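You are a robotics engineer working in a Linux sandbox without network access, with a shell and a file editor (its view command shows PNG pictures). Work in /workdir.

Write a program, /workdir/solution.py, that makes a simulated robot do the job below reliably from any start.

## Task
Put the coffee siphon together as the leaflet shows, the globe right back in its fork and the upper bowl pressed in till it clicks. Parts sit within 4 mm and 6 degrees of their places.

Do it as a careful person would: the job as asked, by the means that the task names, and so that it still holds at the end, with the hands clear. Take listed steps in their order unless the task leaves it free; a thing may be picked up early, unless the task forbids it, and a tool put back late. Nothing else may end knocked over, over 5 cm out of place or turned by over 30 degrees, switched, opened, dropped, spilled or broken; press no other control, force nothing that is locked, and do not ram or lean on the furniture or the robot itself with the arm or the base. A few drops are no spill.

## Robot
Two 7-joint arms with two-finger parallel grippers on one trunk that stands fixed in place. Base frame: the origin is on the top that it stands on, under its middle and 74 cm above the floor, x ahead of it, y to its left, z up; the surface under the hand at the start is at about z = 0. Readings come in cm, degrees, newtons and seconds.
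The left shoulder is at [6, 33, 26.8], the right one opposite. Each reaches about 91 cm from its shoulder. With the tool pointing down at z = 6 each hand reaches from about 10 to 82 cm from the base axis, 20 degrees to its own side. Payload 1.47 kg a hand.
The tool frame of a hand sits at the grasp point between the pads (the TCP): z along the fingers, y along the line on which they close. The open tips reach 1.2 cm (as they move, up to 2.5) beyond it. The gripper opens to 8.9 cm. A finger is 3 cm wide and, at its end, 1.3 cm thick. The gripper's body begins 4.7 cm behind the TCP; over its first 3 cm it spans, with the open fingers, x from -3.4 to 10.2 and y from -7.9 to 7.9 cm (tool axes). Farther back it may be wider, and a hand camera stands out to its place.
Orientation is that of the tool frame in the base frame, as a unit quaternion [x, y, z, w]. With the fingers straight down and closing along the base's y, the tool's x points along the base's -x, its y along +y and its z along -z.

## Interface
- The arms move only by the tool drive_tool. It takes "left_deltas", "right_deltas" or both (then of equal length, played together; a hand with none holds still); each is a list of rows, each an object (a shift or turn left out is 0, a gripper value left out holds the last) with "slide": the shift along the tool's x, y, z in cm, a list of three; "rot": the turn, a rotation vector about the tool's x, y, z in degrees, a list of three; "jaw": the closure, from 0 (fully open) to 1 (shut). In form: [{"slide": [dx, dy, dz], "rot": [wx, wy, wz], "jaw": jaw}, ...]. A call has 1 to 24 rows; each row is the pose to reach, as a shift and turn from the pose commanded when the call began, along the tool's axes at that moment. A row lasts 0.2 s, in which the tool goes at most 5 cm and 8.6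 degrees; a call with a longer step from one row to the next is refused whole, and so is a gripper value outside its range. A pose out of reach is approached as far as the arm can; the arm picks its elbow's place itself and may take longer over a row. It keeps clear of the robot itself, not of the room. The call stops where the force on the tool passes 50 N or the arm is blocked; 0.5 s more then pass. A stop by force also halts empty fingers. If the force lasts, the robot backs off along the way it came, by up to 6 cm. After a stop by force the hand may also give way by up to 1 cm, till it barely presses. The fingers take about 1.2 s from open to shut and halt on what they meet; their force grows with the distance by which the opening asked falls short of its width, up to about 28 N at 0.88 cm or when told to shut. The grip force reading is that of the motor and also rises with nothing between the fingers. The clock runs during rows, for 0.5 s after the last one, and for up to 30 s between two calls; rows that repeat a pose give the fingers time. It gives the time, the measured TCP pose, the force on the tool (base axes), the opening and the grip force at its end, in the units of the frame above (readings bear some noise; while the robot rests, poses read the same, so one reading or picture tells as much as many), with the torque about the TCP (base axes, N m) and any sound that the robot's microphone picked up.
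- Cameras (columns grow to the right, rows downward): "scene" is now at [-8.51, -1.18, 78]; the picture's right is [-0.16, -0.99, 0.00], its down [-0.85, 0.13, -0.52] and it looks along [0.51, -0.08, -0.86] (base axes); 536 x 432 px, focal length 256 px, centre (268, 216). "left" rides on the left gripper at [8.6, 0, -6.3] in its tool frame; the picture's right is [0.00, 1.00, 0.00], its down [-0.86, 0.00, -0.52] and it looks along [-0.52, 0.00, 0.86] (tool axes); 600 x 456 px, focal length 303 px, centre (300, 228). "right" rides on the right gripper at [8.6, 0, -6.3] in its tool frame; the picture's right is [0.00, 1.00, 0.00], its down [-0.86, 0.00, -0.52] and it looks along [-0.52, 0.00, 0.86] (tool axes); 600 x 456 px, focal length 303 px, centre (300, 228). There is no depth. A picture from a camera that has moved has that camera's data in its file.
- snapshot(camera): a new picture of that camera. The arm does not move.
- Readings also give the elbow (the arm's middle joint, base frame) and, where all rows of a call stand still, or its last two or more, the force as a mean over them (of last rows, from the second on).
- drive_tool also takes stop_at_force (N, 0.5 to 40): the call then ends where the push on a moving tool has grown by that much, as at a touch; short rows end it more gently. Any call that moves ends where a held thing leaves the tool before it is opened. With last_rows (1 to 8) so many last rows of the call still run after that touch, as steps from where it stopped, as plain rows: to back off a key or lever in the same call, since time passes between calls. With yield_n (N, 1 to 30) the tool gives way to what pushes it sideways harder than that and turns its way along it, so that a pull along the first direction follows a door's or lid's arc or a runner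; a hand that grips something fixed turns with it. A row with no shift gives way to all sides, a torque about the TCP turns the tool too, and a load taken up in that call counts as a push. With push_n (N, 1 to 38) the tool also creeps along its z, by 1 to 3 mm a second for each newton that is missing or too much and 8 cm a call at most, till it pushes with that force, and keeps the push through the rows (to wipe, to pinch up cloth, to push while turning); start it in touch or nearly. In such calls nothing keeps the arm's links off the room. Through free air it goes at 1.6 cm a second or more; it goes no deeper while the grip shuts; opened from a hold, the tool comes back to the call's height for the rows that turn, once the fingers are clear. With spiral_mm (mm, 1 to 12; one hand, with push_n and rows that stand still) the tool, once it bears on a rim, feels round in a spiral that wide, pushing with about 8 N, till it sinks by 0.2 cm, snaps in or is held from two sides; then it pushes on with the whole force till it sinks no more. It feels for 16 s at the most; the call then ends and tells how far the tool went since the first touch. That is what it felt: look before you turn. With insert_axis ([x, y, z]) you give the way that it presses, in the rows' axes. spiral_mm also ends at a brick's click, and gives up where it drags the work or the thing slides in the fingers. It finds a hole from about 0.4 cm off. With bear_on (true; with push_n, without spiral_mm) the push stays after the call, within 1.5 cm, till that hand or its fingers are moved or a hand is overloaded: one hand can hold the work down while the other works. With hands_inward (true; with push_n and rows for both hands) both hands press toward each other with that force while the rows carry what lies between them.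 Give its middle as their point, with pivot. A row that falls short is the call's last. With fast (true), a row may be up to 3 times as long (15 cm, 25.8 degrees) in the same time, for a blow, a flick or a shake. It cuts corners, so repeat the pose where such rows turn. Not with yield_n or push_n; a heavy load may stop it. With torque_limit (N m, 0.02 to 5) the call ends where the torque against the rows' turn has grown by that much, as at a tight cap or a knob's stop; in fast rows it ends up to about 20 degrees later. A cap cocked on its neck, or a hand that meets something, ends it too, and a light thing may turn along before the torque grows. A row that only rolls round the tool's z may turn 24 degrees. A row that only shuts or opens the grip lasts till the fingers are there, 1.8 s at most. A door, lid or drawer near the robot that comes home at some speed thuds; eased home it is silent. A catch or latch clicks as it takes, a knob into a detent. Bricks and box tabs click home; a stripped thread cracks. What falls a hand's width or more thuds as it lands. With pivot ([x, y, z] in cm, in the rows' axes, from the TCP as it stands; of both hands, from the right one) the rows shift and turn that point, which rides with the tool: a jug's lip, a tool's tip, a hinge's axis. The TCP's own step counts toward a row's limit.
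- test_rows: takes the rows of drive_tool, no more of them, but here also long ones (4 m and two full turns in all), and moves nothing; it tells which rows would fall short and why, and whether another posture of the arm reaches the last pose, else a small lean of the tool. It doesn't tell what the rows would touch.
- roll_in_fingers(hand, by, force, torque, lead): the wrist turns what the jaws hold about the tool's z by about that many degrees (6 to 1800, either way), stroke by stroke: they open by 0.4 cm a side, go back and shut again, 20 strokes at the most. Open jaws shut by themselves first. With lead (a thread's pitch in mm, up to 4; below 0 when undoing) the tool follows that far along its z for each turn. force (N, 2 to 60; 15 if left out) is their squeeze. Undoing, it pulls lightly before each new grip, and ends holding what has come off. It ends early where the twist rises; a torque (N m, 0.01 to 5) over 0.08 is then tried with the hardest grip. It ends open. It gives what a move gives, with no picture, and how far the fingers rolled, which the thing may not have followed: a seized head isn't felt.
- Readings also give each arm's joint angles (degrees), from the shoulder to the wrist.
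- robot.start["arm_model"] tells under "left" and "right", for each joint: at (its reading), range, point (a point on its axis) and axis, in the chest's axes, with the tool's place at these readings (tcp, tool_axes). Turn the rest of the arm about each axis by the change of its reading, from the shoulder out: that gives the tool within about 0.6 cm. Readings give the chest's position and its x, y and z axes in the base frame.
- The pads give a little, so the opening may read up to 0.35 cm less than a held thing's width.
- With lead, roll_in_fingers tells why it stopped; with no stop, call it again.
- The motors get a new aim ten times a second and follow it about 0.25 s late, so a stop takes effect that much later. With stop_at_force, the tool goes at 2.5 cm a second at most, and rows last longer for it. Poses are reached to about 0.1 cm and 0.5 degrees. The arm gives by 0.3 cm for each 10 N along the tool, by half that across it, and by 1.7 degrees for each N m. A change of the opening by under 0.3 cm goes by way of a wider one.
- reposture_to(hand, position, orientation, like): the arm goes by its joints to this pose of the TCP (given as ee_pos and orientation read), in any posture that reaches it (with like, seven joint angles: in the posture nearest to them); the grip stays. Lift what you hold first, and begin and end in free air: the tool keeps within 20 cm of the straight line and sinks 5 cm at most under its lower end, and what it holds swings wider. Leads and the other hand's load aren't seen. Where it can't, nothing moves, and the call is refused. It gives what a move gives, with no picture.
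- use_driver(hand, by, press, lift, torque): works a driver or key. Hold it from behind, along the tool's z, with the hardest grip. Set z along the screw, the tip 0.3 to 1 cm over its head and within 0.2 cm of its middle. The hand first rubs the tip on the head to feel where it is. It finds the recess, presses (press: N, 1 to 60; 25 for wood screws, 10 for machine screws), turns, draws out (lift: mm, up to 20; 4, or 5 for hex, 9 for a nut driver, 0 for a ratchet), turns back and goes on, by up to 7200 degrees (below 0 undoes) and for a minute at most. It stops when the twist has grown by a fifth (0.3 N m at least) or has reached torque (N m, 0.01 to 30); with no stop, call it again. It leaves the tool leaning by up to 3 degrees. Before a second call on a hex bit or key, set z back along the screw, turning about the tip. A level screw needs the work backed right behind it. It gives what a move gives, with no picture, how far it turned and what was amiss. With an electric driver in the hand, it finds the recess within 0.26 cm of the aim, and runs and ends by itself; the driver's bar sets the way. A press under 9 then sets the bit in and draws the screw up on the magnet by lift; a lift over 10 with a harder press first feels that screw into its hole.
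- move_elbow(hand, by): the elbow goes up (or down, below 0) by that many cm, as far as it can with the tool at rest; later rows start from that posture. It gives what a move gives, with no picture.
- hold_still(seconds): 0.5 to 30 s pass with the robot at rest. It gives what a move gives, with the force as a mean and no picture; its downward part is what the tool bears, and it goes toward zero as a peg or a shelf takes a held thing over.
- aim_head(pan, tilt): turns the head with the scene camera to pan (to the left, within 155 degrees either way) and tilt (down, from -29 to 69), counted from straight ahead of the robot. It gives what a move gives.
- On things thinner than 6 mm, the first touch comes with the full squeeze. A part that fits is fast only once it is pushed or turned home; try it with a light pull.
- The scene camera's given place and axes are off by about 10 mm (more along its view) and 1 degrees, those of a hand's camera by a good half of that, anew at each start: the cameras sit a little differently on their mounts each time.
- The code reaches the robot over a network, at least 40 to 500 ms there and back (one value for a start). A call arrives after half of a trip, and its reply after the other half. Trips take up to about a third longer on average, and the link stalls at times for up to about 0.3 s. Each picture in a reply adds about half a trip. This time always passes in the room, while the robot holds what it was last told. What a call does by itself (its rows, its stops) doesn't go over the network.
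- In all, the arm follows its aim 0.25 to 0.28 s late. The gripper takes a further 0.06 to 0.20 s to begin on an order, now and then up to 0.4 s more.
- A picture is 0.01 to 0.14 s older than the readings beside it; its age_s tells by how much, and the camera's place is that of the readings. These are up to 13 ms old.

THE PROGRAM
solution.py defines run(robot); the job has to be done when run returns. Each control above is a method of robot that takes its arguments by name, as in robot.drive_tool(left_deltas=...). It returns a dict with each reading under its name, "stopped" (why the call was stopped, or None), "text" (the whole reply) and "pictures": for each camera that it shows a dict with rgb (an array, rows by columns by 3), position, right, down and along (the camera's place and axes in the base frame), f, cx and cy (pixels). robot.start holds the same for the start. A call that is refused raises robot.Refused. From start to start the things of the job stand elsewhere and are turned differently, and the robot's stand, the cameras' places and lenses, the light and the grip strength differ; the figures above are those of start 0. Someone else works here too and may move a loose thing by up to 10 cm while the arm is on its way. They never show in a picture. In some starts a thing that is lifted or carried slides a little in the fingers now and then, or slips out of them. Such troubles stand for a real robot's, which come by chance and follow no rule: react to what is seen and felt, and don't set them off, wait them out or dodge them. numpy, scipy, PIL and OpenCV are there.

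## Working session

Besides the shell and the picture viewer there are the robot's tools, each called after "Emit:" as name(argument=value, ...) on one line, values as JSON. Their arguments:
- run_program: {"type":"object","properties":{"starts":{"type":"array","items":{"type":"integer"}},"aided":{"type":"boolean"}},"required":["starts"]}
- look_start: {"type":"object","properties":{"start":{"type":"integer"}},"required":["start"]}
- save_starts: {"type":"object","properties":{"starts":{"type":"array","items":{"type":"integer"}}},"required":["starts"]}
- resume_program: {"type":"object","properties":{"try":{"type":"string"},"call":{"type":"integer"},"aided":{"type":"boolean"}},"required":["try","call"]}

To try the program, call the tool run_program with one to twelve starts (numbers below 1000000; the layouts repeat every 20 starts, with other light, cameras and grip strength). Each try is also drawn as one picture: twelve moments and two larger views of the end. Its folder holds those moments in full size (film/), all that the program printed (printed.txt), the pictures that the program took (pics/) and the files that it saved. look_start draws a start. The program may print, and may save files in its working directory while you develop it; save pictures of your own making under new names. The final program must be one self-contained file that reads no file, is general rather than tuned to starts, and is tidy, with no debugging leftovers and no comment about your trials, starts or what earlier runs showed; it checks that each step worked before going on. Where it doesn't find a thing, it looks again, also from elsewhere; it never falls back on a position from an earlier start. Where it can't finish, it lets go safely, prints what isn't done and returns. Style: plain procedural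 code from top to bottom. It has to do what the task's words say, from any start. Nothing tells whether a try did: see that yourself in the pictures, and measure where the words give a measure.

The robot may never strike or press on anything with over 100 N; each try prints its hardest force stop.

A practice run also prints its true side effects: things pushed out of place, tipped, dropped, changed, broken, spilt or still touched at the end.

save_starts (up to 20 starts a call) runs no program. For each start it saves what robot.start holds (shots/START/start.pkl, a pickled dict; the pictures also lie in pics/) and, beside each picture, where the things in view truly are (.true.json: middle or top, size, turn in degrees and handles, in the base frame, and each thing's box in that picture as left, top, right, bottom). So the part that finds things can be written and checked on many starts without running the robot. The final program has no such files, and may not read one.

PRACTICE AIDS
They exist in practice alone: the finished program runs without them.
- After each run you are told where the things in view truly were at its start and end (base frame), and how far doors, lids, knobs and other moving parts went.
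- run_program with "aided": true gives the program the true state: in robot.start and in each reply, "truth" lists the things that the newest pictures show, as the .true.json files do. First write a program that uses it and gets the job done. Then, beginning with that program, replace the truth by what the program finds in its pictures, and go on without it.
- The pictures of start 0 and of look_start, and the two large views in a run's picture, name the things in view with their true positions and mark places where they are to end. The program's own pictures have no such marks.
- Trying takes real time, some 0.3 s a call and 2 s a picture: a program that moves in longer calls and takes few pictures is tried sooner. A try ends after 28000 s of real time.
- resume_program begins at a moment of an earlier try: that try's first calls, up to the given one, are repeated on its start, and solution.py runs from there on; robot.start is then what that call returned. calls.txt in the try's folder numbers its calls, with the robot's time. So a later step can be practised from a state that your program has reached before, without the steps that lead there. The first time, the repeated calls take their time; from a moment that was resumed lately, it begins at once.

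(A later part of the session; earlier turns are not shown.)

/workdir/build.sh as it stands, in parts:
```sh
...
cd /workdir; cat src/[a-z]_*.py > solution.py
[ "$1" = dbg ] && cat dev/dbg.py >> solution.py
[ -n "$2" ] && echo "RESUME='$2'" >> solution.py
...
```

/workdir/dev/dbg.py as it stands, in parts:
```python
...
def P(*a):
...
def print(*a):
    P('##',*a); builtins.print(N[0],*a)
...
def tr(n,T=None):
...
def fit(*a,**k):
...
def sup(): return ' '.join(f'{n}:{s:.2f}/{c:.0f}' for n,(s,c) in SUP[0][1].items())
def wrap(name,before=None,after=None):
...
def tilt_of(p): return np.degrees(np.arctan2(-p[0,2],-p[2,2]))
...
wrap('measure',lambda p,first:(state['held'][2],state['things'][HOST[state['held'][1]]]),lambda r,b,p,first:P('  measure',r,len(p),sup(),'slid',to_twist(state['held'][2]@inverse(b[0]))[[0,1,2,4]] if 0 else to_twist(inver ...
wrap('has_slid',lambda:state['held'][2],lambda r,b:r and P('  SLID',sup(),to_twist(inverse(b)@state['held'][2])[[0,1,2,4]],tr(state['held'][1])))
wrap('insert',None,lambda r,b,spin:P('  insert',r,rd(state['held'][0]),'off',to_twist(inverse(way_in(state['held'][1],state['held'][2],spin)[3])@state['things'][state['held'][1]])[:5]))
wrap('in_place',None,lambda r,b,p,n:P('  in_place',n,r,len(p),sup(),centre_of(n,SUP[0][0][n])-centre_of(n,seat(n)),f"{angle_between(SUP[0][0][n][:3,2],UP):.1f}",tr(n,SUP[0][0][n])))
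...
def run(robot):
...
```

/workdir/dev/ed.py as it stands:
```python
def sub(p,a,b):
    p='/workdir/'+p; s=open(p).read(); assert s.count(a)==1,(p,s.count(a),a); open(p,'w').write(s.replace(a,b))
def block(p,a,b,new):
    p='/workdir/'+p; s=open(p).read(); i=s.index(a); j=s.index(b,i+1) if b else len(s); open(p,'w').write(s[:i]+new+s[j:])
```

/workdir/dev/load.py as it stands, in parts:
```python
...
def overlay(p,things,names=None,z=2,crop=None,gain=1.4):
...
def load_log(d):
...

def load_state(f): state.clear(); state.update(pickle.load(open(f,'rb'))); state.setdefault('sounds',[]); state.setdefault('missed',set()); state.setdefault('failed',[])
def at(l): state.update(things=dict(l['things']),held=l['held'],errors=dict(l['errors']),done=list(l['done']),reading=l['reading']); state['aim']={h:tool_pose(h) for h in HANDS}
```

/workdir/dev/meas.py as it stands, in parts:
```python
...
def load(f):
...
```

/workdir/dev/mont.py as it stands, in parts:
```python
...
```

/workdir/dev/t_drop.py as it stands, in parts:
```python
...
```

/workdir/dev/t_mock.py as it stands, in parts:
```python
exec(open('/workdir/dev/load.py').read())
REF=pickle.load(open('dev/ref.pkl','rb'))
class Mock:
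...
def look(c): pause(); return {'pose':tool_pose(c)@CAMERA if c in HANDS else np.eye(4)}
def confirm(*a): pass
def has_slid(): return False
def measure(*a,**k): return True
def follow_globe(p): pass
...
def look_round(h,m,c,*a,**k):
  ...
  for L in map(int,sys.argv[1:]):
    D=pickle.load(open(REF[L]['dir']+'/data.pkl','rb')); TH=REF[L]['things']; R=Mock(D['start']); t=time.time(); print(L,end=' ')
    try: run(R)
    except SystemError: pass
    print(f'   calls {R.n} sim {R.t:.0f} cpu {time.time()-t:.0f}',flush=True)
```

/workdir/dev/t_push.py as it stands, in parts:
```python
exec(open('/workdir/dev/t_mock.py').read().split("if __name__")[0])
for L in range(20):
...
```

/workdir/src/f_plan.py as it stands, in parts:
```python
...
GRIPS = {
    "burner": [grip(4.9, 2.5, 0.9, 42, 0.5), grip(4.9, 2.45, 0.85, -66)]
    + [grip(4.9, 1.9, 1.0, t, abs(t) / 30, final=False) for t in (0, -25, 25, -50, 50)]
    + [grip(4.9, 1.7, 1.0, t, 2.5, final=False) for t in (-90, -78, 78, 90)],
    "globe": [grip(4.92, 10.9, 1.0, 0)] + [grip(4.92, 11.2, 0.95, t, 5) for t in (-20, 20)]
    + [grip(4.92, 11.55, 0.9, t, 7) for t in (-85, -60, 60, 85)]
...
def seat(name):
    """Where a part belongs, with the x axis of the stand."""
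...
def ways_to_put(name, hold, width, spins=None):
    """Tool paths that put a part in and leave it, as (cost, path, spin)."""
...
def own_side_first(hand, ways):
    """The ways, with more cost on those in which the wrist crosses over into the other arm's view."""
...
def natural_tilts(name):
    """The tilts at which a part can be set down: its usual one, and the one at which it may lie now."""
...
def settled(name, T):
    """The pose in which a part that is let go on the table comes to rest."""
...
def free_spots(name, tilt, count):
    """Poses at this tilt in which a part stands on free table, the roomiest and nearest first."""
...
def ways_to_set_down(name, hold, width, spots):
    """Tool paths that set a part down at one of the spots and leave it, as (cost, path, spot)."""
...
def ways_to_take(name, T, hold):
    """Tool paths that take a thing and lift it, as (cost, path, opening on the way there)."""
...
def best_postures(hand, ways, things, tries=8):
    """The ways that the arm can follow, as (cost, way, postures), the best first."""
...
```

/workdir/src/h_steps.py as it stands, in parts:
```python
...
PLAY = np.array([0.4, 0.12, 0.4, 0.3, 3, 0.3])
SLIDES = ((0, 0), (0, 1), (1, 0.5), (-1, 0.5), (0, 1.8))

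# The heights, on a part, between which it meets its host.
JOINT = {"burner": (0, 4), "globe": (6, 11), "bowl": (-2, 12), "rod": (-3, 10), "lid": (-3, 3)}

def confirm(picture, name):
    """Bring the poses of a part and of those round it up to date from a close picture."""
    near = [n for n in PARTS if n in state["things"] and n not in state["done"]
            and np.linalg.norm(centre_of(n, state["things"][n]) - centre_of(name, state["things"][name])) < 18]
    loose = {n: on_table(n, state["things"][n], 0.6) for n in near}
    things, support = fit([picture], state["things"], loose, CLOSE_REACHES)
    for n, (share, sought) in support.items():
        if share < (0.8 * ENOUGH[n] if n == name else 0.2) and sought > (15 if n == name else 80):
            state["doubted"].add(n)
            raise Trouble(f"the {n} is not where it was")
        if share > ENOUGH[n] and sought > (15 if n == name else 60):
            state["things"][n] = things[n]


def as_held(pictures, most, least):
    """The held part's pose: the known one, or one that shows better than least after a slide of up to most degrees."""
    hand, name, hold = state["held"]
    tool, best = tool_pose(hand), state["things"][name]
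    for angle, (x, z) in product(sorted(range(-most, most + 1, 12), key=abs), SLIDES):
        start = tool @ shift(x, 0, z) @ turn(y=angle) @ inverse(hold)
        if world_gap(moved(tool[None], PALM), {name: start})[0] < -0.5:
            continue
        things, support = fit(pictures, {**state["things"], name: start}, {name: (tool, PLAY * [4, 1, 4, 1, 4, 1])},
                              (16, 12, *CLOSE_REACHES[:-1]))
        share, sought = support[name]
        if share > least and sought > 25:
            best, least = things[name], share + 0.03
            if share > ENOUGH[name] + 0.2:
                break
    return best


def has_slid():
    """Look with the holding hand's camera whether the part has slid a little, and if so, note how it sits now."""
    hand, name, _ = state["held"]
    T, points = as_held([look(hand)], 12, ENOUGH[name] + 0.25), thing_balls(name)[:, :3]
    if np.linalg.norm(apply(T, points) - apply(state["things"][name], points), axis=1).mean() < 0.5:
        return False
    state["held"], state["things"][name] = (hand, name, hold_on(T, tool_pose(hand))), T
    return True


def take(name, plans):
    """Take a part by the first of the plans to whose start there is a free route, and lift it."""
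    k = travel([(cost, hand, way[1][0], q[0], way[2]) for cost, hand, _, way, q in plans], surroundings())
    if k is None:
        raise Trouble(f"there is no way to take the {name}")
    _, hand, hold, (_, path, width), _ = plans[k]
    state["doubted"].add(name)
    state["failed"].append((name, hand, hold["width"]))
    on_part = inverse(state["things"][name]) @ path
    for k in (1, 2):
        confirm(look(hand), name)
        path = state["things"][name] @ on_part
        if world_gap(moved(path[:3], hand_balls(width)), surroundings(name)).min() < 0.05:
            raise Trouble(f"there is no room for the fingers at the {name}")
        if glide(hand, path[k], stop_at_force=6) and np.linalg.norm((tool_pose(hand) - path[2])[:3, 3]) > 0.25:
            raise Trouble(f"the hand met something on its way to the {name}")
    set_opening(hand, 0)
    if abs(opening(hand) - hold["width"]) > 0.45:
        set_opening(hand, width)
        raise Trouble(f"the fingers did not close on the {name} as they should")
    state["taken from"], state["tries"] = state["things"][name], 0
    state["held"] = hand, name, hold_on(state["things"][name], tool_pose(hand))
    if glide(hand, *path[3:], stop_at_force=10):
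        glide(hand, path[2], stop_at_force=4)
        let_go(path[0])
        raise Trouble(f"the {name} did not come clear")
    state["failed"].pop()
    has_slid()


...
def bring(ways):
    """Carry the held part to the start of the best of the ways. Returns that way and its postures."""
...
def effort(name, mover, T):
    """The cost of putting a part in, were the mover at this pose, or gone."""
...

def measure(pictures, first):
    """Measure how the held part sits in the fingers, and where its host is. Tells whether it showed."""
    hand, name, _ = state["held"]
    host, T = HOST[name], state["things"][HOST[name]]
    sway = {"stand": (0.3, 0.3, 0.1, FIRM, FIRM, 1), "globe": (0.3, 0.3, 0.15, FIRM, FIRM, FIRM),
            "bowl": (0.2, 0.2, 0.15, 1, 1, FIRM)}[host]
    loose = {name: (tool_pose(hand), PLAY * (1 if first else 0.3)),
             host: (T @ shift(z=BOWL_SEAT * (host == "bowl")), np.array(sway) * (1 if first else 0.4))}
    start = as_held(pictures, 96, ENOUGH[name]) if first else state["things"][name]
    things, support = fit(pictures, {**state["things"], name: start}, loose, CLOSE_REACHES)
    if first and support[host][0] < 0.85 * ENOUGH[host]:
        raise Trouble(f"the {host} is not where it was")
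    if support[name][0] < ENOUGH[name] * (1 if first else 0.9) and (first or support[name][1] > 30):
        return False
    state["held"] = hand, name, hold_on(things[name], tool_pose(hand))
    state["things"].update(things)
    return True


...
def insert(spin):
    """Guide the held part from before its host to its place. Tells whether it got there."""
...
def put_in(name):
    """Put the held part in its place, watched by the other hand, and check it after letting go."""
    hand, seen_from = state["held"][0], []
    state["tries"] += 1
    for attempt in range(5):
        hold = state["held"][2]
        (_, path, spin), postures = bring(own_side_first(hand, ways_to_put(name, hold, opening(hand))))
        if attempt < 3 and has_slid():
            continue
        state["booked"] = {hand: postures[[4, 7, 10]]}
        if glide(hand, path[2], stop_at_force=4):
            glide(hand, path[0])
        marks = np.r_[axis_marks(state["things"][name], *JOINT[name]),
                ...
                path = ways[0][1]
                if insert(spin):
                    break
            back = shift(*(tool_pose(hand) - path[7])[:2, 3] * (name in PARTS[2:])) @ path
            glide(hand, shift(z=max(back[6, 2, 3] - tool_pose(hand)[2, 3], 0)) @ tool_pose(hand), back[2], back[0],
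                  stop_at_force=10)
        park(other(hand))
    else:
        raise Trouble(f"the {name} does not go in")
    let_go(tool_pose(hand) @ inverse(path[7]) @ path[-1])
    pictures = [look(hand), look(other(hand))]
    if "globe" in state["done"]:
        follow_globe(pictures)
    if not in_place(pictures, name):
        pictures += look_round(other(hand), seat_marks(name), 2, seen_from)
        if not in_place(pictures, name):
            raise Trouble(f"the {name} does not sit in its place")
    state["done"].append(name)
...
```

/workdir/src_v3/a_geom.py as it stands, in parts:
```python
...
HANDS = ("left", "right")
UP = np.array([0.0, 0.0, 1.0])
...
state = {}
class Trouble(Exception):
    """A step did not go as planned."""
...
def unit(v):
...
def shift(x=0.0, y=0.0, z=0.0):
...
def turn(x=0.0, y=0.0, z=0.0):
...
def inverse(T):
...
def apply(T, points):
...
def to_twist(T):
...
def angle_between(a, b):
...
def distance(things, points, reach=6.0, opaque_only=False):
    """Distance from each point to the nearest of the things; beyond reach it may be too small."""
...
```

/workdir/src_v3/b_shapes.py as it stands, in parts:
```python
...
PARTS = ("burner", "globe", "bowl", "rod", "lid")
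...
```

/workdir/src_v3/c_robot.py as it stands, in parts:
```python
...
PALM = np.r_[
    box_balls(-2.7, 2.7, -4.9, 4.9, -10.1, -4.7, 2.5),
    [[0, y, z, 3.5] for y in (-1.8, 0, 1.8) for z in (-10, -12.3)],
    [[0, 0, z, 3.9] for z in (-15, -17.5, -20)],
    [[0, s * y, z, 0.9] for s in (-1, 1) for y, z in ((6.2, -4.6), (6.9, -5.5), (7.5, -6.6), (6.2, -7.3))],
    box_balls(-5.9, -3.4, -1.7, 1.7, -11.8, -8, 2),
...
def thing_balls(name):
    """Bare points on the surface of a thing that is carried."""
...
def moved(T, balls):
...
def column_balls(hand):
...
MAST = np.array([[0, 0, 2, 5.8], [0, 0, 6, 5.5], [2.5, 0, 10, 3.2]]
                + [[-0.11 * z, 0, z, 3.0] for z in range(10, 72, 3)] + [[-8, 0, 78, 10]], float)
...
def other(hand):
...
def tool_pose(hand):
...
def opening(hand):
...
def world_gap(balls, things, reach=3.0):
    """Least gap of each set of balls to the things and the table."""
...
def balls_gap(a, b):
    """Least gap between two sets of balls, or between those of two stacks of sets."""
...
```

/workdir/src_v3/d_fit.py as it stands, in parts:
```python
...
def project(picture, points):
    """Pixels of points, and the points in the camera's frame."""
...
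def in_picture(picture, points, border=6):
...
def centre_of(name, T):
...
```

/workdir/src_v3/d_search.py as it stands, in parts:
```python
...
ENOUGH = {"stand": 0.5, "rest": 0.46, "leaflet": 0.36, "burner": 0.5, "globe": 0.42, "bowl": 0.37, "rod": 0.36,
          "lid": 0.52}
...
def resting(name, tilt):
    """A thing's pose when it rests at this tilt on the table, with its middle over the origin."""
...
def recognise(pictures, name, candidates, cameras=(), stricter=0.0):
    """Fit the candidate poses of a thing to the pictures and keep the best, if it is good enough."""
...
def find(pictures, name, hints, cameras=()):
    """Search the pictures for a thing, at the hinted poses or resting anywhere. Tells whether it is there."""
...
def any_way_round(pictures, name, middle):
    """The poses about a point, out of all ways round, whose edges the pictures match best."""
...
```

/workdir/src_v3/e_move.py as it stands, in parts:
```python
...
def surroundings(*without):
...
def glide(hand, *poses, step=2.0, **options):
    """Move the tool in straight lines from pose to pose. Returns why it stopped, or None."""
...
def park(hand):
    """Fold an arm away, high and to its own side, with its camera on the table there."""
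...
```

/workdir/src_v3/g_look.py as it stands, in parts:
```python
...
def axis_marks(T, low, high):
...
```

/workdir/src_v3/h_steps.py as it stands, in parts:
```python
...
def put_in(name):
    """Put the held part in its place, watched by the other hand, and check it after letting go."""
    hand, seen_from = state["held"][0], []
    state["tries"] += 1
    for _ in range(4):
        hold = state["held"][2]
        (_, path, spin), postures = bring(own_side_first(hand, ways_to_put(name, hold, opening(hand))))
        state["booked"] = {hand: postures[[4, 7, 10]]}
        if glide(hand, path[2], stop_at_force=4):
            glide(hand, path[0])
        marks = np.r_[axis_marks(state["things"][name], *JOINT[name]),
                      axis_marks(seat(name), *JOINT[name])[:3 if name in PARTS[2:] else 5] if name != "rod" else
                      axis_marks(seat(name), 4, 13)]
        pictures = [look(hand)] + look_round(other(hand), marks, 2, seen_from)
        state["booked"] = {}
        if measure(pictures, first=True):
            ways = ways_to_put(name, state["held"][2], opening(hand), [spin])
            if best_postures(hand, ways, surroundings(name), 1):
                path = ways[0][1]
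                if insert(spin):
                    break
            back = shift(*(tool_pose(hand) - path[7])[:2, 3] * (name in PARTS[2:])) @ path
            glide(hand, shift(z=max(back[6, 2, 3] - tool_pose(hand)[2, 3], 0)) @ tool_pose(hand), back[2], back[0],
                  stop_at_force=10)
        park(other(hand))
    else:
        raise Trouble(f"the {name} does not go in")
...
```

```bash
cd /workdir; cat > /tmp/e.py <<'E'
import sys; sys.path.insert(0,'/workdir/dev')
from ed import *
block('src/h_steps.py','def as_held(pictures, most, least):','def take(name, plans):','')
sub('src/h_steps.py','def measure(pictures, first):','''def as_held(pictures):
    """The pose of the held part that the pictures show best, however it may have slid or turned in the fingers."""
    hand, name, hold = state["held"]
    tool, best, least = tool_pose(hand), state["things"][name], ENOUGH[name]
    for angle, (x, z) in product(sorted(range(-96, 97, 12), key=abs), SLIDES):
        start = tool @ shift(x, 0, z) @ turn(y=angle) @ inverse(hold)
        if world_gap(moved(tool[None], PALM), {name: start})[0] < -0.5:
            continue
        things, support = fit(pictures, {**state["things"], name: start}, {name: (tool, PLAY * [4, 1, 4, 1, 4, 1])},
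                              (16, 12, 8, 6, 4, 3, 2))
        share, sought = support[name]
        if share > least and sought > 25:
            best, least = things[name], share + 0.03
            if share > ENOUGH[name] + 0.18:
                break
    return best


def measure(pictures, first):''')
sub('src/h_steps.py','as_held(pictures, 96, ENOUGH[name]) if first','as_held(pictures) if first')
sub('src/h_steps.py','''    state["failed"].pop()
    has_slid()
''','''    state["failed"].pop()
''')
sub('src/h_steps.py','''    hand, name, _ = state["held"]
    for _ in range(2):
        (_, path, _), _ = bring(ways_to_set_down(name, state["held"][2], opening(hand), spots))
        if not has_slid():
            break
''','''    hand, name, hold = state["held"]
    (_, path, _), _ = bring(ways_to_set_down(name, hold, opening(hand), spots))
''')
block('src/h_steps.py','    for attempt in range(5):','''    else:
        raise Trouble(f"the {name} does not go in")''','''    for _ in range(4):
        (_, _, spin), postures = bring(own_side_first(hand, ways_to_put(name, state["held"][2], opening(hand))))
        state["booked"] = {hand: postures[[2, 4, 7, 10]]}
        marks = np.r_[axis_marks(state["things"][name], *JOINT[name]), axis_marks(seat(name), *SOCKET[name])]
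        pictures = [look(hand)] + look_round(other(hand), marks, 2, seen_from)
        state["booked"] = {}
        ways = ways_to_put(name, state["held"][2], opening(hand), [spin]) if measure(pictures, first=True) else []
        path = ways[0][1] if best_postures(hand, ways, surroundings(name), 1) else None
        if path is not None and np.linalg.norm(to_twist(inverse(tool_pose(hand)) @ path[0]) * [5, 5, 5, 1, 1, 1]) < 22:
            glide(hand, path[0], stop_at_force=4)
            if insert(spin):
                break
            back = shift(*(tool_pose(hand) - path[7])[:2, 3] * (name in PARTS[2:])) @ path
            glide(hand, shift(z=max(back[6, 2, 3] - tool_pose(hand)[2, 3], 0)) @ tool_pose(hand), back[2], back[0],
                  stop_at_force=10)
        park(other(hand))
''')
block('src/h_steps.py','# The heights, on a part,','def confirm','''# The heights between which a part has to show as it is put in: on the part, and over its seat.
JOINT = {"burner": (0, 4), "globe": (6, 11), "bowl": (-2, 12), "rod": (-3, 10), "lid": (-3, 3)}
SOCKET = {"burner": (0, 4), "globe": (6, 11), "bowl": (-2, 9), "rod": (4, 13), "lid": (-3, 0)}


''')
sub('dev/dbg.py',"wrap('has_slid',lambda:state['held'][2],lambda r,b:r and P('  SLID',sup(),to_twist(inverse(b)@state['held'][2])[[0,1,2,4]],tr(state['held'][1])))\n","")
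sub('dev/t_mock.py',"\ndef has_slid(): return False","")
E
python3 /tmp/e.py; sed -n '/^def put_in/,/^def push_back/p' src/h_steps.py
```

```text
def put_in(name):
    """Put the held part in its place, watched by the other hand, and check it after letting go."""
    hand, seen_from = state["held"][0], []
    state["tries"] += 1
    for _ in range(4):
        (_, _, spin), postures = bring(own_side_first(hand, ways_to_put(name, state["held"][2], opening(hand))))
        state["booked"] = {hand: postures[[2, 4, 7, 10]]}
        marks = np.r_[axis_marks(state["things"][name], *JOINT[name]), axis_marks(seat(name), *SOCKET[name])]
        pictures = [look(hand)] + look_round(other(hand), marks, 2, seen_from)
        state["booked"] = {}
        ways = ways_to_put(name, state["held"][2], opening(hand), [spin]) if measure(pictures, first=True) else []
        path = ways[0][1] if best_postures(hand, ways, surroundings(name), 1) else None
        if path is not None and np.linalg.norm(to_twist(inverse(tool_pose(hand)) @ path[0]) * [5, 5, 5, 1, 1, 1]) < 22:
            glide(hand, path[0], stop_at_force=4)
            if insert(spin):
                break
            back = shift(*(tool_pose(hand) - path[7])[:2, 3] * (name in PARTS[2:])) @ path
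            glide(hand, shift(z=max(back[6, 2, 3] - tool_pose(hand)[2, 3], 0)) @ tool_pose(hand), back[2], back[0],
                  stop_at_force=10)
        park(other(hand))
    else:
        raise Trouble(f"the {name} does not go in")
    let_go(tool_pose(hand) @ inverse(path[7]) @ path[-1])
    pictures = [look(hand), look(other(hand))]
    if "globe" in state["done"]:
        follow_globe(pictures)
    if not in_place(pictures, name):
        pictures += look_round(other(hand), seat_marks(name), 2, seen_from)
        if not in_place(pictures, name):
            raise Trouble(f"the {name} does not sit in its place")
    state["done"].append(name)
    state["doubted"].discard(name)
    park(other(hand))
    park(hand)


def push_back():
```

```bash
cd /workdir; export OMP_NUM_THREADS=1 OPENBLAS_NUM_THREADS=1; grep -n -A22 "burner is no longer" runs/023_start66/log.txt | cut -c1-200 | head -80; timeout 500 python3 dev/t_drop.py burner
```

```text
7:[54 t103 p11] ## Trouble: the burner is no longer in the fingers.
8-[99 t165 p20]   recognise stand True 1 stand:0.71/2405
9-[99 t165 p20]   recognise rest True 1 rest:0.64/1399
10-[99 t165 p20]   recognise leaflet True 1 leaflet:0.59/1707
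11-[99 t165 p20]   recognise lid True 1 lid:0.73/303
12-[99 t165 p20]   recognise globe True 1 globe:0.58/360
13-[99 t165 p20]   recognise bowl True 1 bowl:0.44/505
14-[99 t165 p20]   recognise rod True 1 rod:0.52/146
15-[99 t165 p20]   recognise burner True 7 burner:0.61/216
16-[113 t188 p23]   recognise burner True 5 burner:0.55/132
17-[113 t188 p23]   examined burner [ 41.78 -15.27   0.83] burner:0.55/132 err[-0.82  0.23 -1.47] tilt 124.3/0 [42.6, -15.5, 2.3]
18-[113 t188 p23] survey [] stand[ 22.2 -10.8   8.9]@0 rest[11.6  6.4  5.2]@0 leaflet[ 41.2 -53.3  13.3]@0 lid[26.1 10.4  1.5]@0 globe[ 47.4 -24.1   5.6]@0 bowl[38.5 -1.1  2.5]@80 rod[ 8.3  9.7 12.1]@
19-[113 t188 p23] INSTALL burner real 288
20-[113 t188 p23]  aside ('burner', 'burner', inf) False
21-[113 t188 p23]  aside ('globe', 'burner', inf) False
22-[113 t188 p23]  aside ('bowl', 'burner', inf) False
23-[113 t188 p23]  aside ('lid', 'burner', inf) False
24-[113 t188 p23]  aside ('rod', 'burner', inf) False
25-[113 t188 p23] ## Trouble: there is no way to take the burner.
26-[152 t251 p32]   recognise stand True 1 stand:0.72/2444
27-[152 t251 p32]   recognise rest True 1 rest:0.65/1641
28-[152 t251 p32]   recognise leaflet True 1 leaflet:0.57/2222
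29-[152 t251 p32]   recognise burner True 1 burner:0.63/234
56 burner [ 60.5 -18.2   2.3] 0 rank 0 [0.8  0.74 0.72 0.71] True [ 0.13 -0.02  0.  ] 0
57 burner [ 58.1 -27.6   2.3] 0 rank 0 [0.79 0.73 0.72 0.72] True [0.08 0.07 0.  ] 0
58 burner [9.3 0.1 2.3] 0 rank 0 [0.65 0.61 0.6  0.59] True [-0.14  0.07  0.  ] 0
59 burner [52.   3.3  2.3] 0 rank 0 [0.76 0.7  0.68 0.68] True [ 0.15 -0.03  0.  ] 0
59 burner [ 39.9 -28.5   2.3] 0 rank 0 [0.73 0.67 0.66 0.66] True [ 0.04 -0.09  0.  ] 0
60 burner [44.9 -4.2  2.3] 0 rank 0 [0.83 0.78 0.78 0.77] True [-0.   -0.14  0.  ] 0
61 burner [ 66.4 -26.5   2.3] 0 rank 0 [0.78 0.73 0.71 0.7 ] True [-0.03 -0.03  0.  ] 0
62 burner [ 61.  -15.    2.3] 0 rank 0 [0.82 0.75 0.75 0.75] True [-0.   -0.14  0.  ] 0
64 burner [ 64.  -27.3   2.3] 0 rank 0 [0.76 0.66 0.66 0.65] True [ 0.12 -0.07  0.  ] 0
65 burner [ 49.4 -30.2   2.3] 0 rank 0 [0.76 0.71 0.7  0.69] True [-0.03 -0.06  0.  ] 0
66 burner [ 42.6 -15.5   2.3] 0 rank 0 [0.82 0.78 0.76 0.76] True [-0.04 -0.08  0.  ] 0
67 burner [ 7.9 18.4  2.3] 0 rank 0 [0.78 0.74 0.73 0.73] True [-0.12  0.1  -0.  ] 0
68 burner [60.9 -7.5  2.3] 0 rank 0 [0.8  0.72 0.71 0.7 ] True [0.13 0.01 0.  ] 0
```

```bash
cd /workdir; cat > /tmp/v.py <<'E'
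exec(open('/workdir/dev/load.py').read())
d='runs/023_start66'; L=load_log(d); load_state(d+'/state_t54.pkl'); at(L[19]); state['things'].pop('burner',None)
pics=[l['pic'] for l in L[11:20]]; close=[l['pic'] for l in L[20:23]]; t=np.array(L[19]['truth']['burner']['centre'])
_fit=fit
def fit(*a,**k):
    r=_fit(*a,**k)
    if V: print('   ',r[1],centre_of('burner',r[0]['burner'])-t,round(angle_between(r[0]['burner'][:3,2],UP)))
    return r
V=1
print(find(pics,'burner',[seat('burner')])); T=state['things']['burner']
print('close from truth'); recognise(close,'burner',[shift(*t[:2])],stricter=.08)
V=0;c=any_way_round(close,'burner',t+[-.8,.2,-1.5]); V=1; print('any'); recognise(close,'burner',c,stricter=.08)
ims=[overlay(p,{**state['things'],'burner':shift(*t[:2])},['burner'],z=3,crop=(t,200),gain=1.1) for p in close]
cv2.imwrite('/tmp/o.png',np.hstack(ims))
E
python3 /tmp/v.py
```

```text
    {'burner': (np.float64(0.3562653163251488), np.float64(421.4916924794908))} [-18.93   3.36   1.4 ] 0
    {'burner': (np.float64(0.388757802059397), np.float64(383.496469006977))} [-19.15   3.11   0.97] 10
    {'burner': (np.float64(0.6570255482961321), np.float64(395.1099587195684))} [-0.04 -0.08  0.  ] 0
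    {'burner': (np.float64(0.6942364931243151), np.float64(193.30625480715048))} [ 0.18 -0.76 -1.54] 131
    {'burner': (np.float64(0.5950875203316062), np.float64(214.6464725652741))} [-0.54 -0.47 -1.52] 132
    {'burner': (np.float64(0.6015541689652998), np.float64(220.5910493472061))} [-0.56 -0.64 -1.73] 129
    {'burner': (np.float64(0.6546005277697372), np.float64(197.52260525272243))} [ 0.61 -0.46 -1.55] 131
    {'burner': (np.float64(0.5434057397521109), np.float64(223.79513187014425))} [-0.02  0.49 -1.29] 135
    {'burner': (np.float64(0.5952745129825802), np.float64(218.15506598063698))} [ 0.01  0.59 -1.68] 138
    {'burner': (np.float64(0.5555605616930582), np.float64(224.7392881499264))} [-0.58  0.38 -1.53] 139
    {'burner': (np.float64(0.6110449497750873), np.float64(215.82119223543378))} [-0.43  0.25 -1.85] 149
True
close from truth
    {'burner': (np.float64(0.6927559153027258), np.float64(241.6255252963112))} [-0.07  0.01  0.  ] 0
    {'burner': (np.float64(0.689733623246721), np.float64(243.49859294722856))} [-0.06  0.01  0.02] 0
any
    {'burner': (np.float64(0.6986436374017682), np.float64(242.69695741455308))} [-0.09  0.01 -0.02] 1
    {'burner': (np.float64(0.6895774332492237), np.float64(243.5144507242877))} [-0.06  0.01  0.02] 0
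    {'burner': (np.float64(0.6163136449700971), np.float64(124.87583468193456))} [-0.83  0.23 -1.47] 124
    {'burner': (np.float64(0.6193928015368475), np.float64(119.75575322129376))} [-0.82  0.23 -1.47] 125
    {'burner': (np.float64(0.3383839254118781), np.float64(130.2472542206125))} [-0.11  0.    0.54] 177
    {'burner': (np.float64(0.32473611383749684), np.float64(126.8117559920976))} [-0.08  0.01  0.58] 177
    {'burner': (np.float64(0.28223091238480125), np.float64(123.89490305097992))} [-0.2  -0.03  0.56] 180
    {'burner': (np.float64(0.28508385659200924), np.float64(120.88220195810433))} [-0.12  0.    0.57] 178
```

View /tmp/o.png

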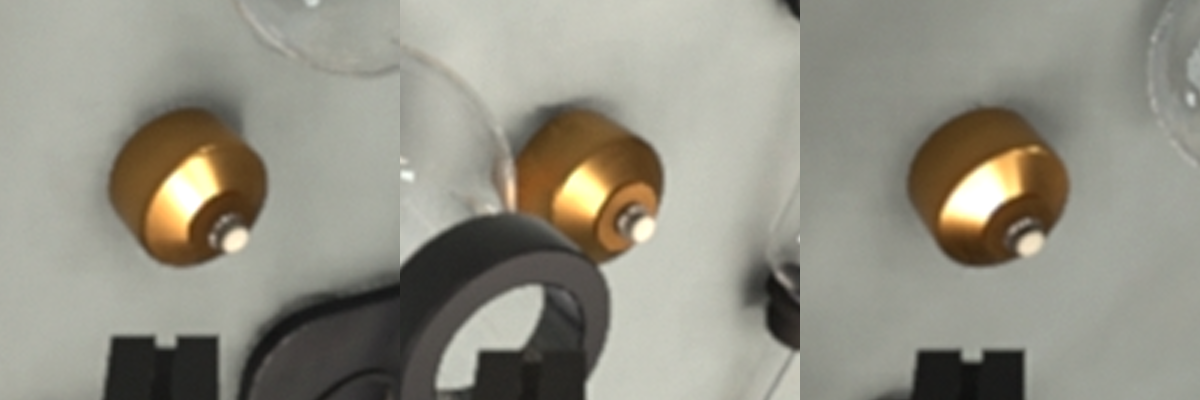

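```bash
cd /workdir; cat > dev/t_mock3.py <<'E'
import sys
ARGS=sys.argv[1:]; __name__='x'
exec(open('/workdir/dev/t_mock.py').read())
_survey=survey
def survey():
    _survey(); state['done']=list(PARTS[:PARTS.index(NAME)])
    for n in state['done']: state['things'][n]=seat(n)
    rng=np.random.default_rng(SEED); c=centre_of(NAME,state['things'][NAME])
    while 1:
        T=shift(*(c[:2]+rng.uniform(-9,9,2)))@turn(z=rng.uniform(0,360))@resting(NAME,TILT); p=apply(T,thing_balls(NAME)[:,:3])
        if distance(surroundings(NAME),p).min()>.3 and balls_gap(np.c_[p,0*p[:,0]],np.r_[MAST[:3],column_balls('left'),column_balls('right')])>0: break
    state['things'][NAME]=T; print(centre_of(NAME,T).round(),round(np.degrees(np.arctan2(T[1,2],T[0,2]))),end=' ')
_put=put_in
def put_in(n):
    _put(n)
    if n==NAME: print('OK',end=' '); raise SystemError
NAME,TILT=ARGS[0],int(ARGS[1])
for SEED in map(int,ARGS[2:]):
    L=SEED%20; D=pickle.load(open(REF[L]['dir']+'/data.pkl','rb')); TH=REF[L]['things']; R=Mock(D['start']); t=time.time(); print(NAME,TILT,SEED,end=' ')
    try: run(R)
    except SystemError: pass
    print(f' cpu {time.time()-t:.0f}',flush=True)
E
export OMP_NUM_THREADS=1 OPENBLAS_NUM_THREADS=1
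(python3 dev/t_mock3.py burner 90 $(seq 0 11); python3 dev/t_mock3.py burner 138 $(seq 8 19); python3 dev/t_mock3.py lid 135 $(seq 0 11) ) > /tmp/a.txt 2>&1 &
(python3 dev/t_mock3.py globe 102 $(seq 0 11); python3 dev/t_mock3.py rod 93 $(seq 8 19); python3 dev/t_mock3.py bowl 79 $(seq 0 15)) > /tmp/b.txt 2>&1; wait; cat /tmp/a.txt /tmp/b.txt
```

```text
burner 90 0 [ 47. -11.   2.] 15 | burner l t-66 c4.7 OK  cpu 6
burner 90 1 [ 67. -24.   2.] 52 | burner r t-66 c8.5 OK  cpu 7
burner 90 2 [ 59. -19.   2.] -67 | burner r t-66 c11.3 -> [ 48. -24.   2.] | burner l t42 c5.3 OK  cpu 14
burner 90 3 [ 39. -11.   2.] 156 | burner r t42 c8.0 OK  cpu 7
burner 90 4 [ 73. -27.   2.] -9 | burner r t90 c9.0 -> [ 63. -30.   2.] | burner r t-66 c9.3 OK  cpu 39
burner 90 5 [ 47. -20.   2.] -37 | burner r t-66 c9.2 OK  cpu 8
burner 90 6 [ 43. -19.   2.] 133 | burner r t42 c10.5 OK  cpu 7
burner 90 7 [ 2. 16.  2.] -46 | burner l t-66 c15.8 -> [24. 21.  2.] | burner l t42 c9.8 OK  cpu 11
burner 90 8 [58. -2.  2.] 115 | burner l t-66 c5.0 OK  cpu 8
burner 90 9 [ 63. -11.   2.] -143 | burner l t-66 c6.0 OK  cpu 9
burner 90 10 [50.  6.  2.] -62 | burner r t-66 c8.6 OK  cpu 7
burner 90 11 [ 58. -17.   2.] -143 | burner r t-90 c7.8 -> [ 63. -24.   2.] | burner r t42 c7.5 OK  cpu 22
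burner 138 8 [58. -2.  2.] 115 Trouble: there is no way to take the burner.
 cpu 14
burner 138 9 [ 63. -11.   2.] -143 Trouble: there is no way to take the burner.
 cpu 12
burner 138 10 [50.  6.  2.] -62 Trouble: there is no way to take the burner.
 cpu 12
burner 138 11 [ 58. -17.   2.] -143 Trouble: there is no way to take the burner.
 cpu 13
burner 138 12 [43.  1.  2.] 68 Trouble: there is no way to take the burner.
 cpu 10
burner 138 13 [ 64. -10.   2.] -68 Trouble: there is no way to take the burner.
 cpu 10
burner 138 14 [ 60. -31.   2.] -107 Trouble: there is no way to take the burner.
 cpu 12
burner 138 15 [52. -1.  2.] 124 Trouble: there is no way to take the burner.
 cpu 9
burner 138 16 [ 64. -20.   2.] 34 Trouble: there is no way to take the burner.
 cpu 12
burner 138 17 [ 67. -32.   2.] -159 Trouble: there is no way to take the burner.
 cpu 11
burner 138 18 [11.  6.  2.] 101 Trouble: there is no way to take the burner.
 cpu 10
burner 138 19 [56.  6.  2.] 99 Trouble: there is no way to take the burner.
 cpu 9
lid 135 0 [49.  1.  2.] 15 | lid l t95 c11.7 OK  cpu 21
lid 135 1 [60. -5.  2.] 52 | lid l t95 c11.8 OK  cpu 14
lid 135 2 [13.  6.  2.] -67 | lid l t-95 c15.0 OK  cpu 15
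lid 135 3 [ 51. -26.   2.] 156 | lid r t150 c13.2 -> [ 51. -39.   2.] | lid r t95 c12.6 OK  cpu 13
lid 135 4 [58. -5.  2.] -9 | lid r t150 c18.8 -> [ 57. -18.   2.] | lid r t-95 c12.3 OK  cpu 14
lid 135 5 [49.  6.  2.] -174 | lid l t95 c11.1 OK  cpu 14
lid 135 6 [27.  7.  2.] 133 | lid r t150 c16.0 -> [33.  3.  2.] | lid r t95 c12.4 OK  cpu 17
lid 135 7 [10. 16.  2.] -81 | lid l t-95 c18.4 OK  cpu 20
lid 135 8 [41. 19.  2.] 115 | lid l t150 c12.5 -> [39. 12.  2.] | lid r t95 c11.1 OK  cpu 14
lid 135 9 [54.  0.  2.] -143 | lid r t150 c14.4 -> [51. -3.  2.] | lid r t95 c11.9 OK  cpu 14
lid 135 10 [42. -3.  2.] -62 | lid r t-95 c13.4 OK  cpu 18
lid 135 11 [54. -7.  2.] -143 | lid l t95 c10.3 OK  cpu 5
globe 102 0 [ 58. -28.   4.] 15 | globe r t-85 c12.2 -> [ 54. -33.   6.] | globe r t-0 c2.7 OK  cpu 13
globe 102 1 [ 56. -31.   4.] 52 | globe r t-85 c10.8 OK  cpu 7
globe 102 2 [ 54. -35.   4.] -67 | globe r t-62 c10.7 -> [ 54. -30.   6.] | globe r t-0 c1.7 OK  cpu 12
globe 102 3 [ 46. -36.   4.] -72 | globe r t-80 c10.0 -> [ 51. -39.   6.] | globe r t-0 c3.0 OK  cpu 11
globe 102 4 [ 64. -17.   4.] -9 | globe r t-110 c11.4 -> [ 57. -24.   4.] | globe r t-60 c11.1 OK  cpu 54
globe 102 5 [ 64. -15.   4.] -174 | globe l t85 c10.7 OK  cpu 5
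globe 102 6 [ 48. -27.   4.] 133 | globe r t85 c10.5 OK  cpu 6
globe 102 7 [26. 12.  4.] -81 | globe l t80 c12.1 -> [24. 18.  6.] | globe r t-0 c6.7 OK  cpu 17
globe 102 8 [ 46. -20.   4.] 115 | globe r t-85 c13.4 -> [ 54. -30.   4.] | globe r t85 c11.3 OK  cpu 23
globe 102 9 [ 69. -26.   4.] -143 | globe r t-80 c9.8 -> [ 57. -30.   6.] | globe r t-0 c2.4 OK  cpu 15
globe 102 10 [ 55. -35.   4.] -62 | globe r t-85 c10.9 OK  cpu 7
globe 102 11 [ 42. -16.   4.] -143 | globe l t85 c10.0 OK  cpu 7
rod 93 8 [22. 22.  1.] 141 Trouble: there is no way to take the rod.
 cpu 9
rod 93 9 [22.  7.  1.] -30 Trouble: there is no way to take the rod.
 cpu 7
rod 93 10 [18. -7.  1.] 49 Trouble: there is no way to take the rod.
 cpu 9
rod 93 11 [19.  2.  1.] -143 | rod l t92 c14.6 OK  cpu 12
rod 93 12 [12. 12.  1.] 68 Trouble: there is no way to take the rod.
 cpu 11
rod 93 13 [24.  6.  1.] -68 Trouble: there is no way to take the rod.
 cpu 8
rod 93 14 [32. 20.  1.] -8 | rod r t92 c12.0 OK  cpu 11
rod 93 15 [19.  7.  1.] 124 | rod r t92 c11.7 OK  cpu 12
rod 93 16 [28. 15.  1.] 16 | rod r t-92 c12.6 OK  cpu 12
rod 93 17 [14. -1.  1.] 139 Trouble: there is no way to take the rod.
 cpu 8
rod 93 18 [36. 30.  1.] -157 Trouble: there is no way to take the rod.
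 cpu 7
rod 93 19 [18.  5.  1.] -101 | rod l t92 c13.2 OK  cpu 12
bowl 79 0 [16.  0.  2.] -31 | bowl l t75 c5.2 OK  cpu 10
bowl 79 1 [41. -8.  2.] 152 | bowl r t75 c2.9 OK  cpu 7
bowl 79 2 [53. -6.  2.] -67 | bowl r t-75 c2.4 OK  cpu 9
bowl 79 3 [26. -6.  2.] -72 | bowl l t95 c5.0 OK  cpu 9
bowl 79 4 [15. -4.  2.] 136 | bowl l t95 c6.3 OK  cpu 9
bowl 79 5 [32. -0.  2.] 82 | bowl r t-75 c3.2 OK  cpu 7
bowl 79 6 [39. -4.  2.] 133 | bowl r t75 c2.6 OK  cpu 6
bowl 79 7 [28. -1.  2.] -81 | bowl r t95 c4.8 OK  cpu 25
bowl 79 8 [22.  2.  2.] 93 | bowl l t90 c6.9 -> [51. -9.  2.] | bowl r t-75 c2.5 OK  cpu 12
bowl 79 9 [30.  9.  2.] -30 | bowl r t-75 c2.7 OK  cpu 8
bowl 79 10 [ 53. -23.   2.] -62 | bowl r t-75 c2.5 OK  cpu 7
bowl 79 11 [14. -7.  2.] -143 | bowl l t75 c4.9 OK  cpu 10
bowl 79 12 [42. 14.  2.] 68 | bowl r t-75 c3.4 OK  cpu 7
bowl 79 13 [33. 11.  2.] -68 | bowl r t-75 c3.1 OK  cpu 7
bowl 79 14 [35. -1.  2.] -126 | bowl l t70 c7.1 OK  cpu 11
bowl 79 15 [ 6. -7.  2.] 53 Trouble: there is no way to take the bowl.
 cpu 38
```

```bash
cd /workdir; cat > /tmp/v.py <<'E'
import sys
A=sys.argv[1:]; sys.argv=['x',A[0],A[1]]
exec(open('/workdir/dev/t_mock3.py').read())
def install(n):
    T=state['things'][n]; print()
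    for tilt in natural_tilts(n):
        spots=free_spots(n,tilt,5); print('tilt',tilt,[ (s[:3,3].round(),effort(n,n,settled(n,s))) for s in spots])
        for hold in GRIPS[n]:
            tk=ways_to_take(n,T,hold); sd=ways_to_set_down(n,hold['pose'],hold['width'],spots)
            print(f"  {tilt_of(hold['pose']):.0f} w{hold['width']} final {hold['final']} takes",len(tk),[len(best_postures(h,tk,surroundings())) for h in HANDS],'down',len(sd),[len(best_postures(h,sd,surroundings(n))) for h in HANDS],'put',len(ways_to_put(n,hold['pose'],hold['width'])) if hold['final'] else '')
    raise SystemError
for SEED in map(int,A[2:]):
    L=SEED%20; D=pickle.load(open(REF[L]['dir']+'/data.pkl','rb')); TH=REF[L]['things']; R=Mock(D['start'])
    try: run(R)
    except SystemError: pass
E
python3 /tmp/v.py burner 138 8 12 & python3 /tmp/v.py rod 93 8 9 18 > /tmp/b.txt; wait; cat /tmp/b.txt
```

```text
[58. -2.  2.] 115 
tilt 24 [(array([55., -6.,  1.]), np.float64(5.501367804388906)), (array([56., -9.,  1.]), np.float64(5.5932892505194785)), (array([51., -4.,  1.]), np.float64(5.584990133527718)), (array([ 58., -12.,   1.]), np.float64(5.538927295898093)), (array([ 51., -13.,   1.]), np.float64(5.519045547593739))]
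  42 w4.9 final True takes 0 [0, 0] down 35 [102, 154] put 9
  -66 w4.9 final True takes 0 [0, 0] down 30 [40, 55] put 13
  -0 w4.9 final False takes 0 [0, 0] down 70 [251, 270] put 
  -25 w4.9 final False takes 0 [0, 0] down 45 [154, 138] put 
  25 w4.9 final False takes 0 [0, 0] down 35 [144, 161] put 
  -50 w4.9 final False takes 0 [0, 0] down 25 [58, 70] put 
  50 w4.9 final False takes 0 [0, 0] down 23 [52, 86] put 
  -90 w4.9 final False takes 0 [0, 0] down 7 [0, 0] put 
  -78 w4.9 final False takes 0 [0, 0] down 10 [1, 5] put 
  78 w4.9 final False takes 1 [6, 3] down 0 [0, 0] put 
  90 w4.9 final False takes 3 [12, 7] down 0 [0, 0] put 
[43.  1.  2.] 68 
tilt 24 [(array([36., -1.,  1.]), np.float64(5.673549214336784)), (array([39., -2.,  1.]), np.float64(5.656160671365635)), (array([33.,  7.,  1.]), np.float64(5.6882388696791)), (array([ 51., -35.,   1.]), np.float64(5.824921788904236)), (array([ 49., -39.,   1.]), np.float64(5.571842125917952))]
  42 w4.9 final True takes 0 [0, 0] down 30 [65, 131] put 8
  -66 w4.9 final True takes 0 [0, 0] down 25 [36, 39] put 9
  -0 w4.9 final False takes 0 [0, 0] down 63 [147, 196] put 
  -25 w4.9 final False takes 0 [0, 0] down 45 [105, 135] put 
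  25 w4.9 final False takes 0 [0, 0] down 35 [90, 153] put 
  -50 w4.9 final False takes 0 [0, 0] down 24 [56, 67] put 
  50 w4.9 final False takes 0 [0, 0] down 18 [37, 75] put 
  -90 w4.9 final False takes 0 [0, 0] down 5 [2, 2] put 
  -78 w4.9 final False takes 0 [0, 0] down 9 [15, 10] put 
  78 w4.9 final False takes 0 [0, 0] down 0 [0, 0] put 
  90 w4.9 final False takes 0 [0, 0] down 0 [0, 0] put 
[22. 22.  1.] 141 
tilt 93 [(array([18., -3.,  1.]), np.float64(14.04311625084545)), (array([46.,  0.,  1.]), np.float64(11.030946259841153)), (array([51.,  3.,  1.]), np.float64(11.274774139971772)), (array([45., -6.,  1.]), np.float64(11.201197051053006)), (array([51., -4.,  1.]), np.float64(10.933253322152986))]
  -0 w1.3 final True takes 0 [0, 0] down 0 [0, 0] put 24
  -25 w1.3 final True takes 0 [0, 0] down 0 [0, 0] put 24
  25 w1.3 final True takes 0 [0, 0] down 0 [0, 0] put 24
  -92 w1.3 final True takes 1 [0, 0] down 0 [0, 0] put 23
  92 w1.3 final True takes 1 [0, 0] down 0 [0, 0] put 23
  -93 w2.0 final False takes 0 [0, 0] down 5 [23, 21] put 
  -68 w2.0 final False takes 0 [0, 0] down 0 [0, 0] put 
  -118 w2.0 final False takes 0 [0, 0] down 0 [0, 0] put 
  -48 w2.0 final False takes 0 [0, 0] down 0 [0, 0] put 
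  -138 w2.0 final False takes 0 [0, 0] down 0 [0, 0] put 
  93 w2.0 final False takes 0 [0, 0] down 5 [14, 14] put 
  68 w2.0 final False takes 0 [0, 0] down 0 [0, 0] put 
  118 w2.0 final False takes 0 [0, 0] down 0 [0, 0] put 
  48 w2.0 final False takes 0 [0, 0] down 5 [0, 7] put 
  138 w2.0 final False takes 0 [0, 0] down 0 [0, 0] put 
[22.  7.  1.] -30 
tilt 93 [(array([24., 12.,  1.]), np.float64(11.178283659532877)), (array([15., 18.,  1.]), np.float64(11.153283547915798)), (array([22., 18.,  1.]), np.float64(11.096800057258157)), (array([29., 12.,  1.]), np.float64(12.933860254046177)), (array([21., 23.,  1.]), np.float64(11.215126502048275))]
  -0 w1.3 final True takes 0 [0, 0] down 0 [0, 0] put 24
  -25 w1.3 final True takes 0 [0, 0] down 0 [0, 0] put 24
  25 w1.3 final True takes 0 [0, 0] down 0 [0, 0] put 24
  -92 w1.3 final True takes 0 [0, 0] down 0 [0, 0] put 24
  92 w1.3 final True takes 0 [0, 0] down 0 [0, 0] put 24
  -93 w2.0 final False takes 0 [0, 0] down 5 [6, 17] put 
  -68 w2.0 final False takes 0 [0, 0] down 0 [0, 0] put 
  -118 w2.0 final False takes 0 [0, 0] down 0 [0, 0] put 
  -48 w2.0 final False takes 0 [0, 0] down 0 [0, 0] put 
  -138 w2.0 final False takes 0 [0, 0] down 0 [0, 0] put 
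  93 w2.0 final False takes 0 [0, 0] down 5 [6, 15] put 
  68 w2.0 final False takes 0 [0, 0] down 0 [0, 0] put 
  118 w2.0 final False takes 0 [0, 0] down 0 [0, 0] put 
  48 w2.0 final False takes 0 [0, 0] down 5 [2, 15] put 
  138 w2.0 final False takes 0 [0, 0] down 0 [0, 0] put 
[36. 30.  1.] -157 
tilt 93 [(array([51., 14.,  1.]), np.float64(10.993773726763482)), (array([36., -4.,  1.]), np.float64(11.075814430628334)), (array([39., -9.,  1.]), np.float64(13.541390529157297)), (array([27., -7.,  1.]), np.float64(11.2596667071936)), (array([32., -9.,  1.]), np.float64(11.120549794038059))]
  -0 w1.3 final True takes 0 [0, 0] down 0 [0, 0] put 24
  -25 w1.3 final True takes 0 [0, 0] down 0 [0, 0] put 24
  25 w1.3 final True takes 0 [0, 0] down 0 [0, 0] put 24
  -92 w1.3 final True takes 0 [0, 0] down 0 [0, 0] put 24
  92 w1.3 final True takes 0 [0, 0] down 0 [0, 0] put 24
  -93 w2.0 final False takes 0 [0, 0] down 5 [22, 15] put 
  -68 w2.0 final False takes 0 [0, 0] down 0 [0, 0] put 
  -118 w2.0 final False takes 0 [0, 0] down 0 [0, 0] put 
  -48 w2.0 final False takes 0 [0, 0] down 0 [0, 0] put 
  -138 w2.0 final False takes 0 [0, 0] down 0 [0, 0] put 
  93 w2.0 final False takes 0 [0, 0] down 5 [21, 19] put 
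  68 w2.0 final False takes 0 [0, 0] down 0 [0, 0] put 
  118 w2.0 final False takes 0 [0, 0] down 0 [0, 0] put 
  48 w2.0 final False takes 0 [0, 0] down 5 [3, 5] put 
  138 w2.0 final False takes 0 [0, 0] down 0 [0, 0] put 
```

```bash
cd /workdir; cat > /tmp/v.py <<'E'
exec(open('/workdir/dev/load.py').read())
ims=[]
for s in (70,72,73,74,76,77,78):
    L=load_log(f'runs/024_start{s}')
    for k,l in enumerate(L):
        if l['held'] and l['held'][1] in('lid','rod') and l['pic']['camera']==other(l['held'][0]):
            at(l); h=l['held'][0]; T=tool_pose(h); p=l['pic']
            pts=apply(T,np.array([[0,-8,-6],[0,8,-6],[0,0,-12.]]))
            v=unit(p['pose'][:3,3]-T[:3,3])
            if in_picture(p,pts).all() and abs(v@T[:3,0])>.6:
                im=np.ascontiguousarray(cv2.resize(p['rgb'][...,::-1],None,fx=2,fy=2)); b=moved(T,PALM); px,loc=project(p,b[:,:3])
                for (u,w),z,r,o in zip(px*2,loc[:,2],b[:,3],PALM):
                    if r==.9 or r==0: cv2.circle(im,(int(u),int(w)),max(1,int(2*p['f']*r/z)),(0,255,255),1)
                ims.append(cv2.resize(im,(750,570)))
    if len(ims)>=4: break
print(len(ims)); ims=(ims*4)[:4]
cv2.imwrite('/tmp/o.png',np.vstack([np.hstack(ims[i:i+2]) for i in (0,2)]))
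E
python3 /tmp/v.py
```

```text
5
```

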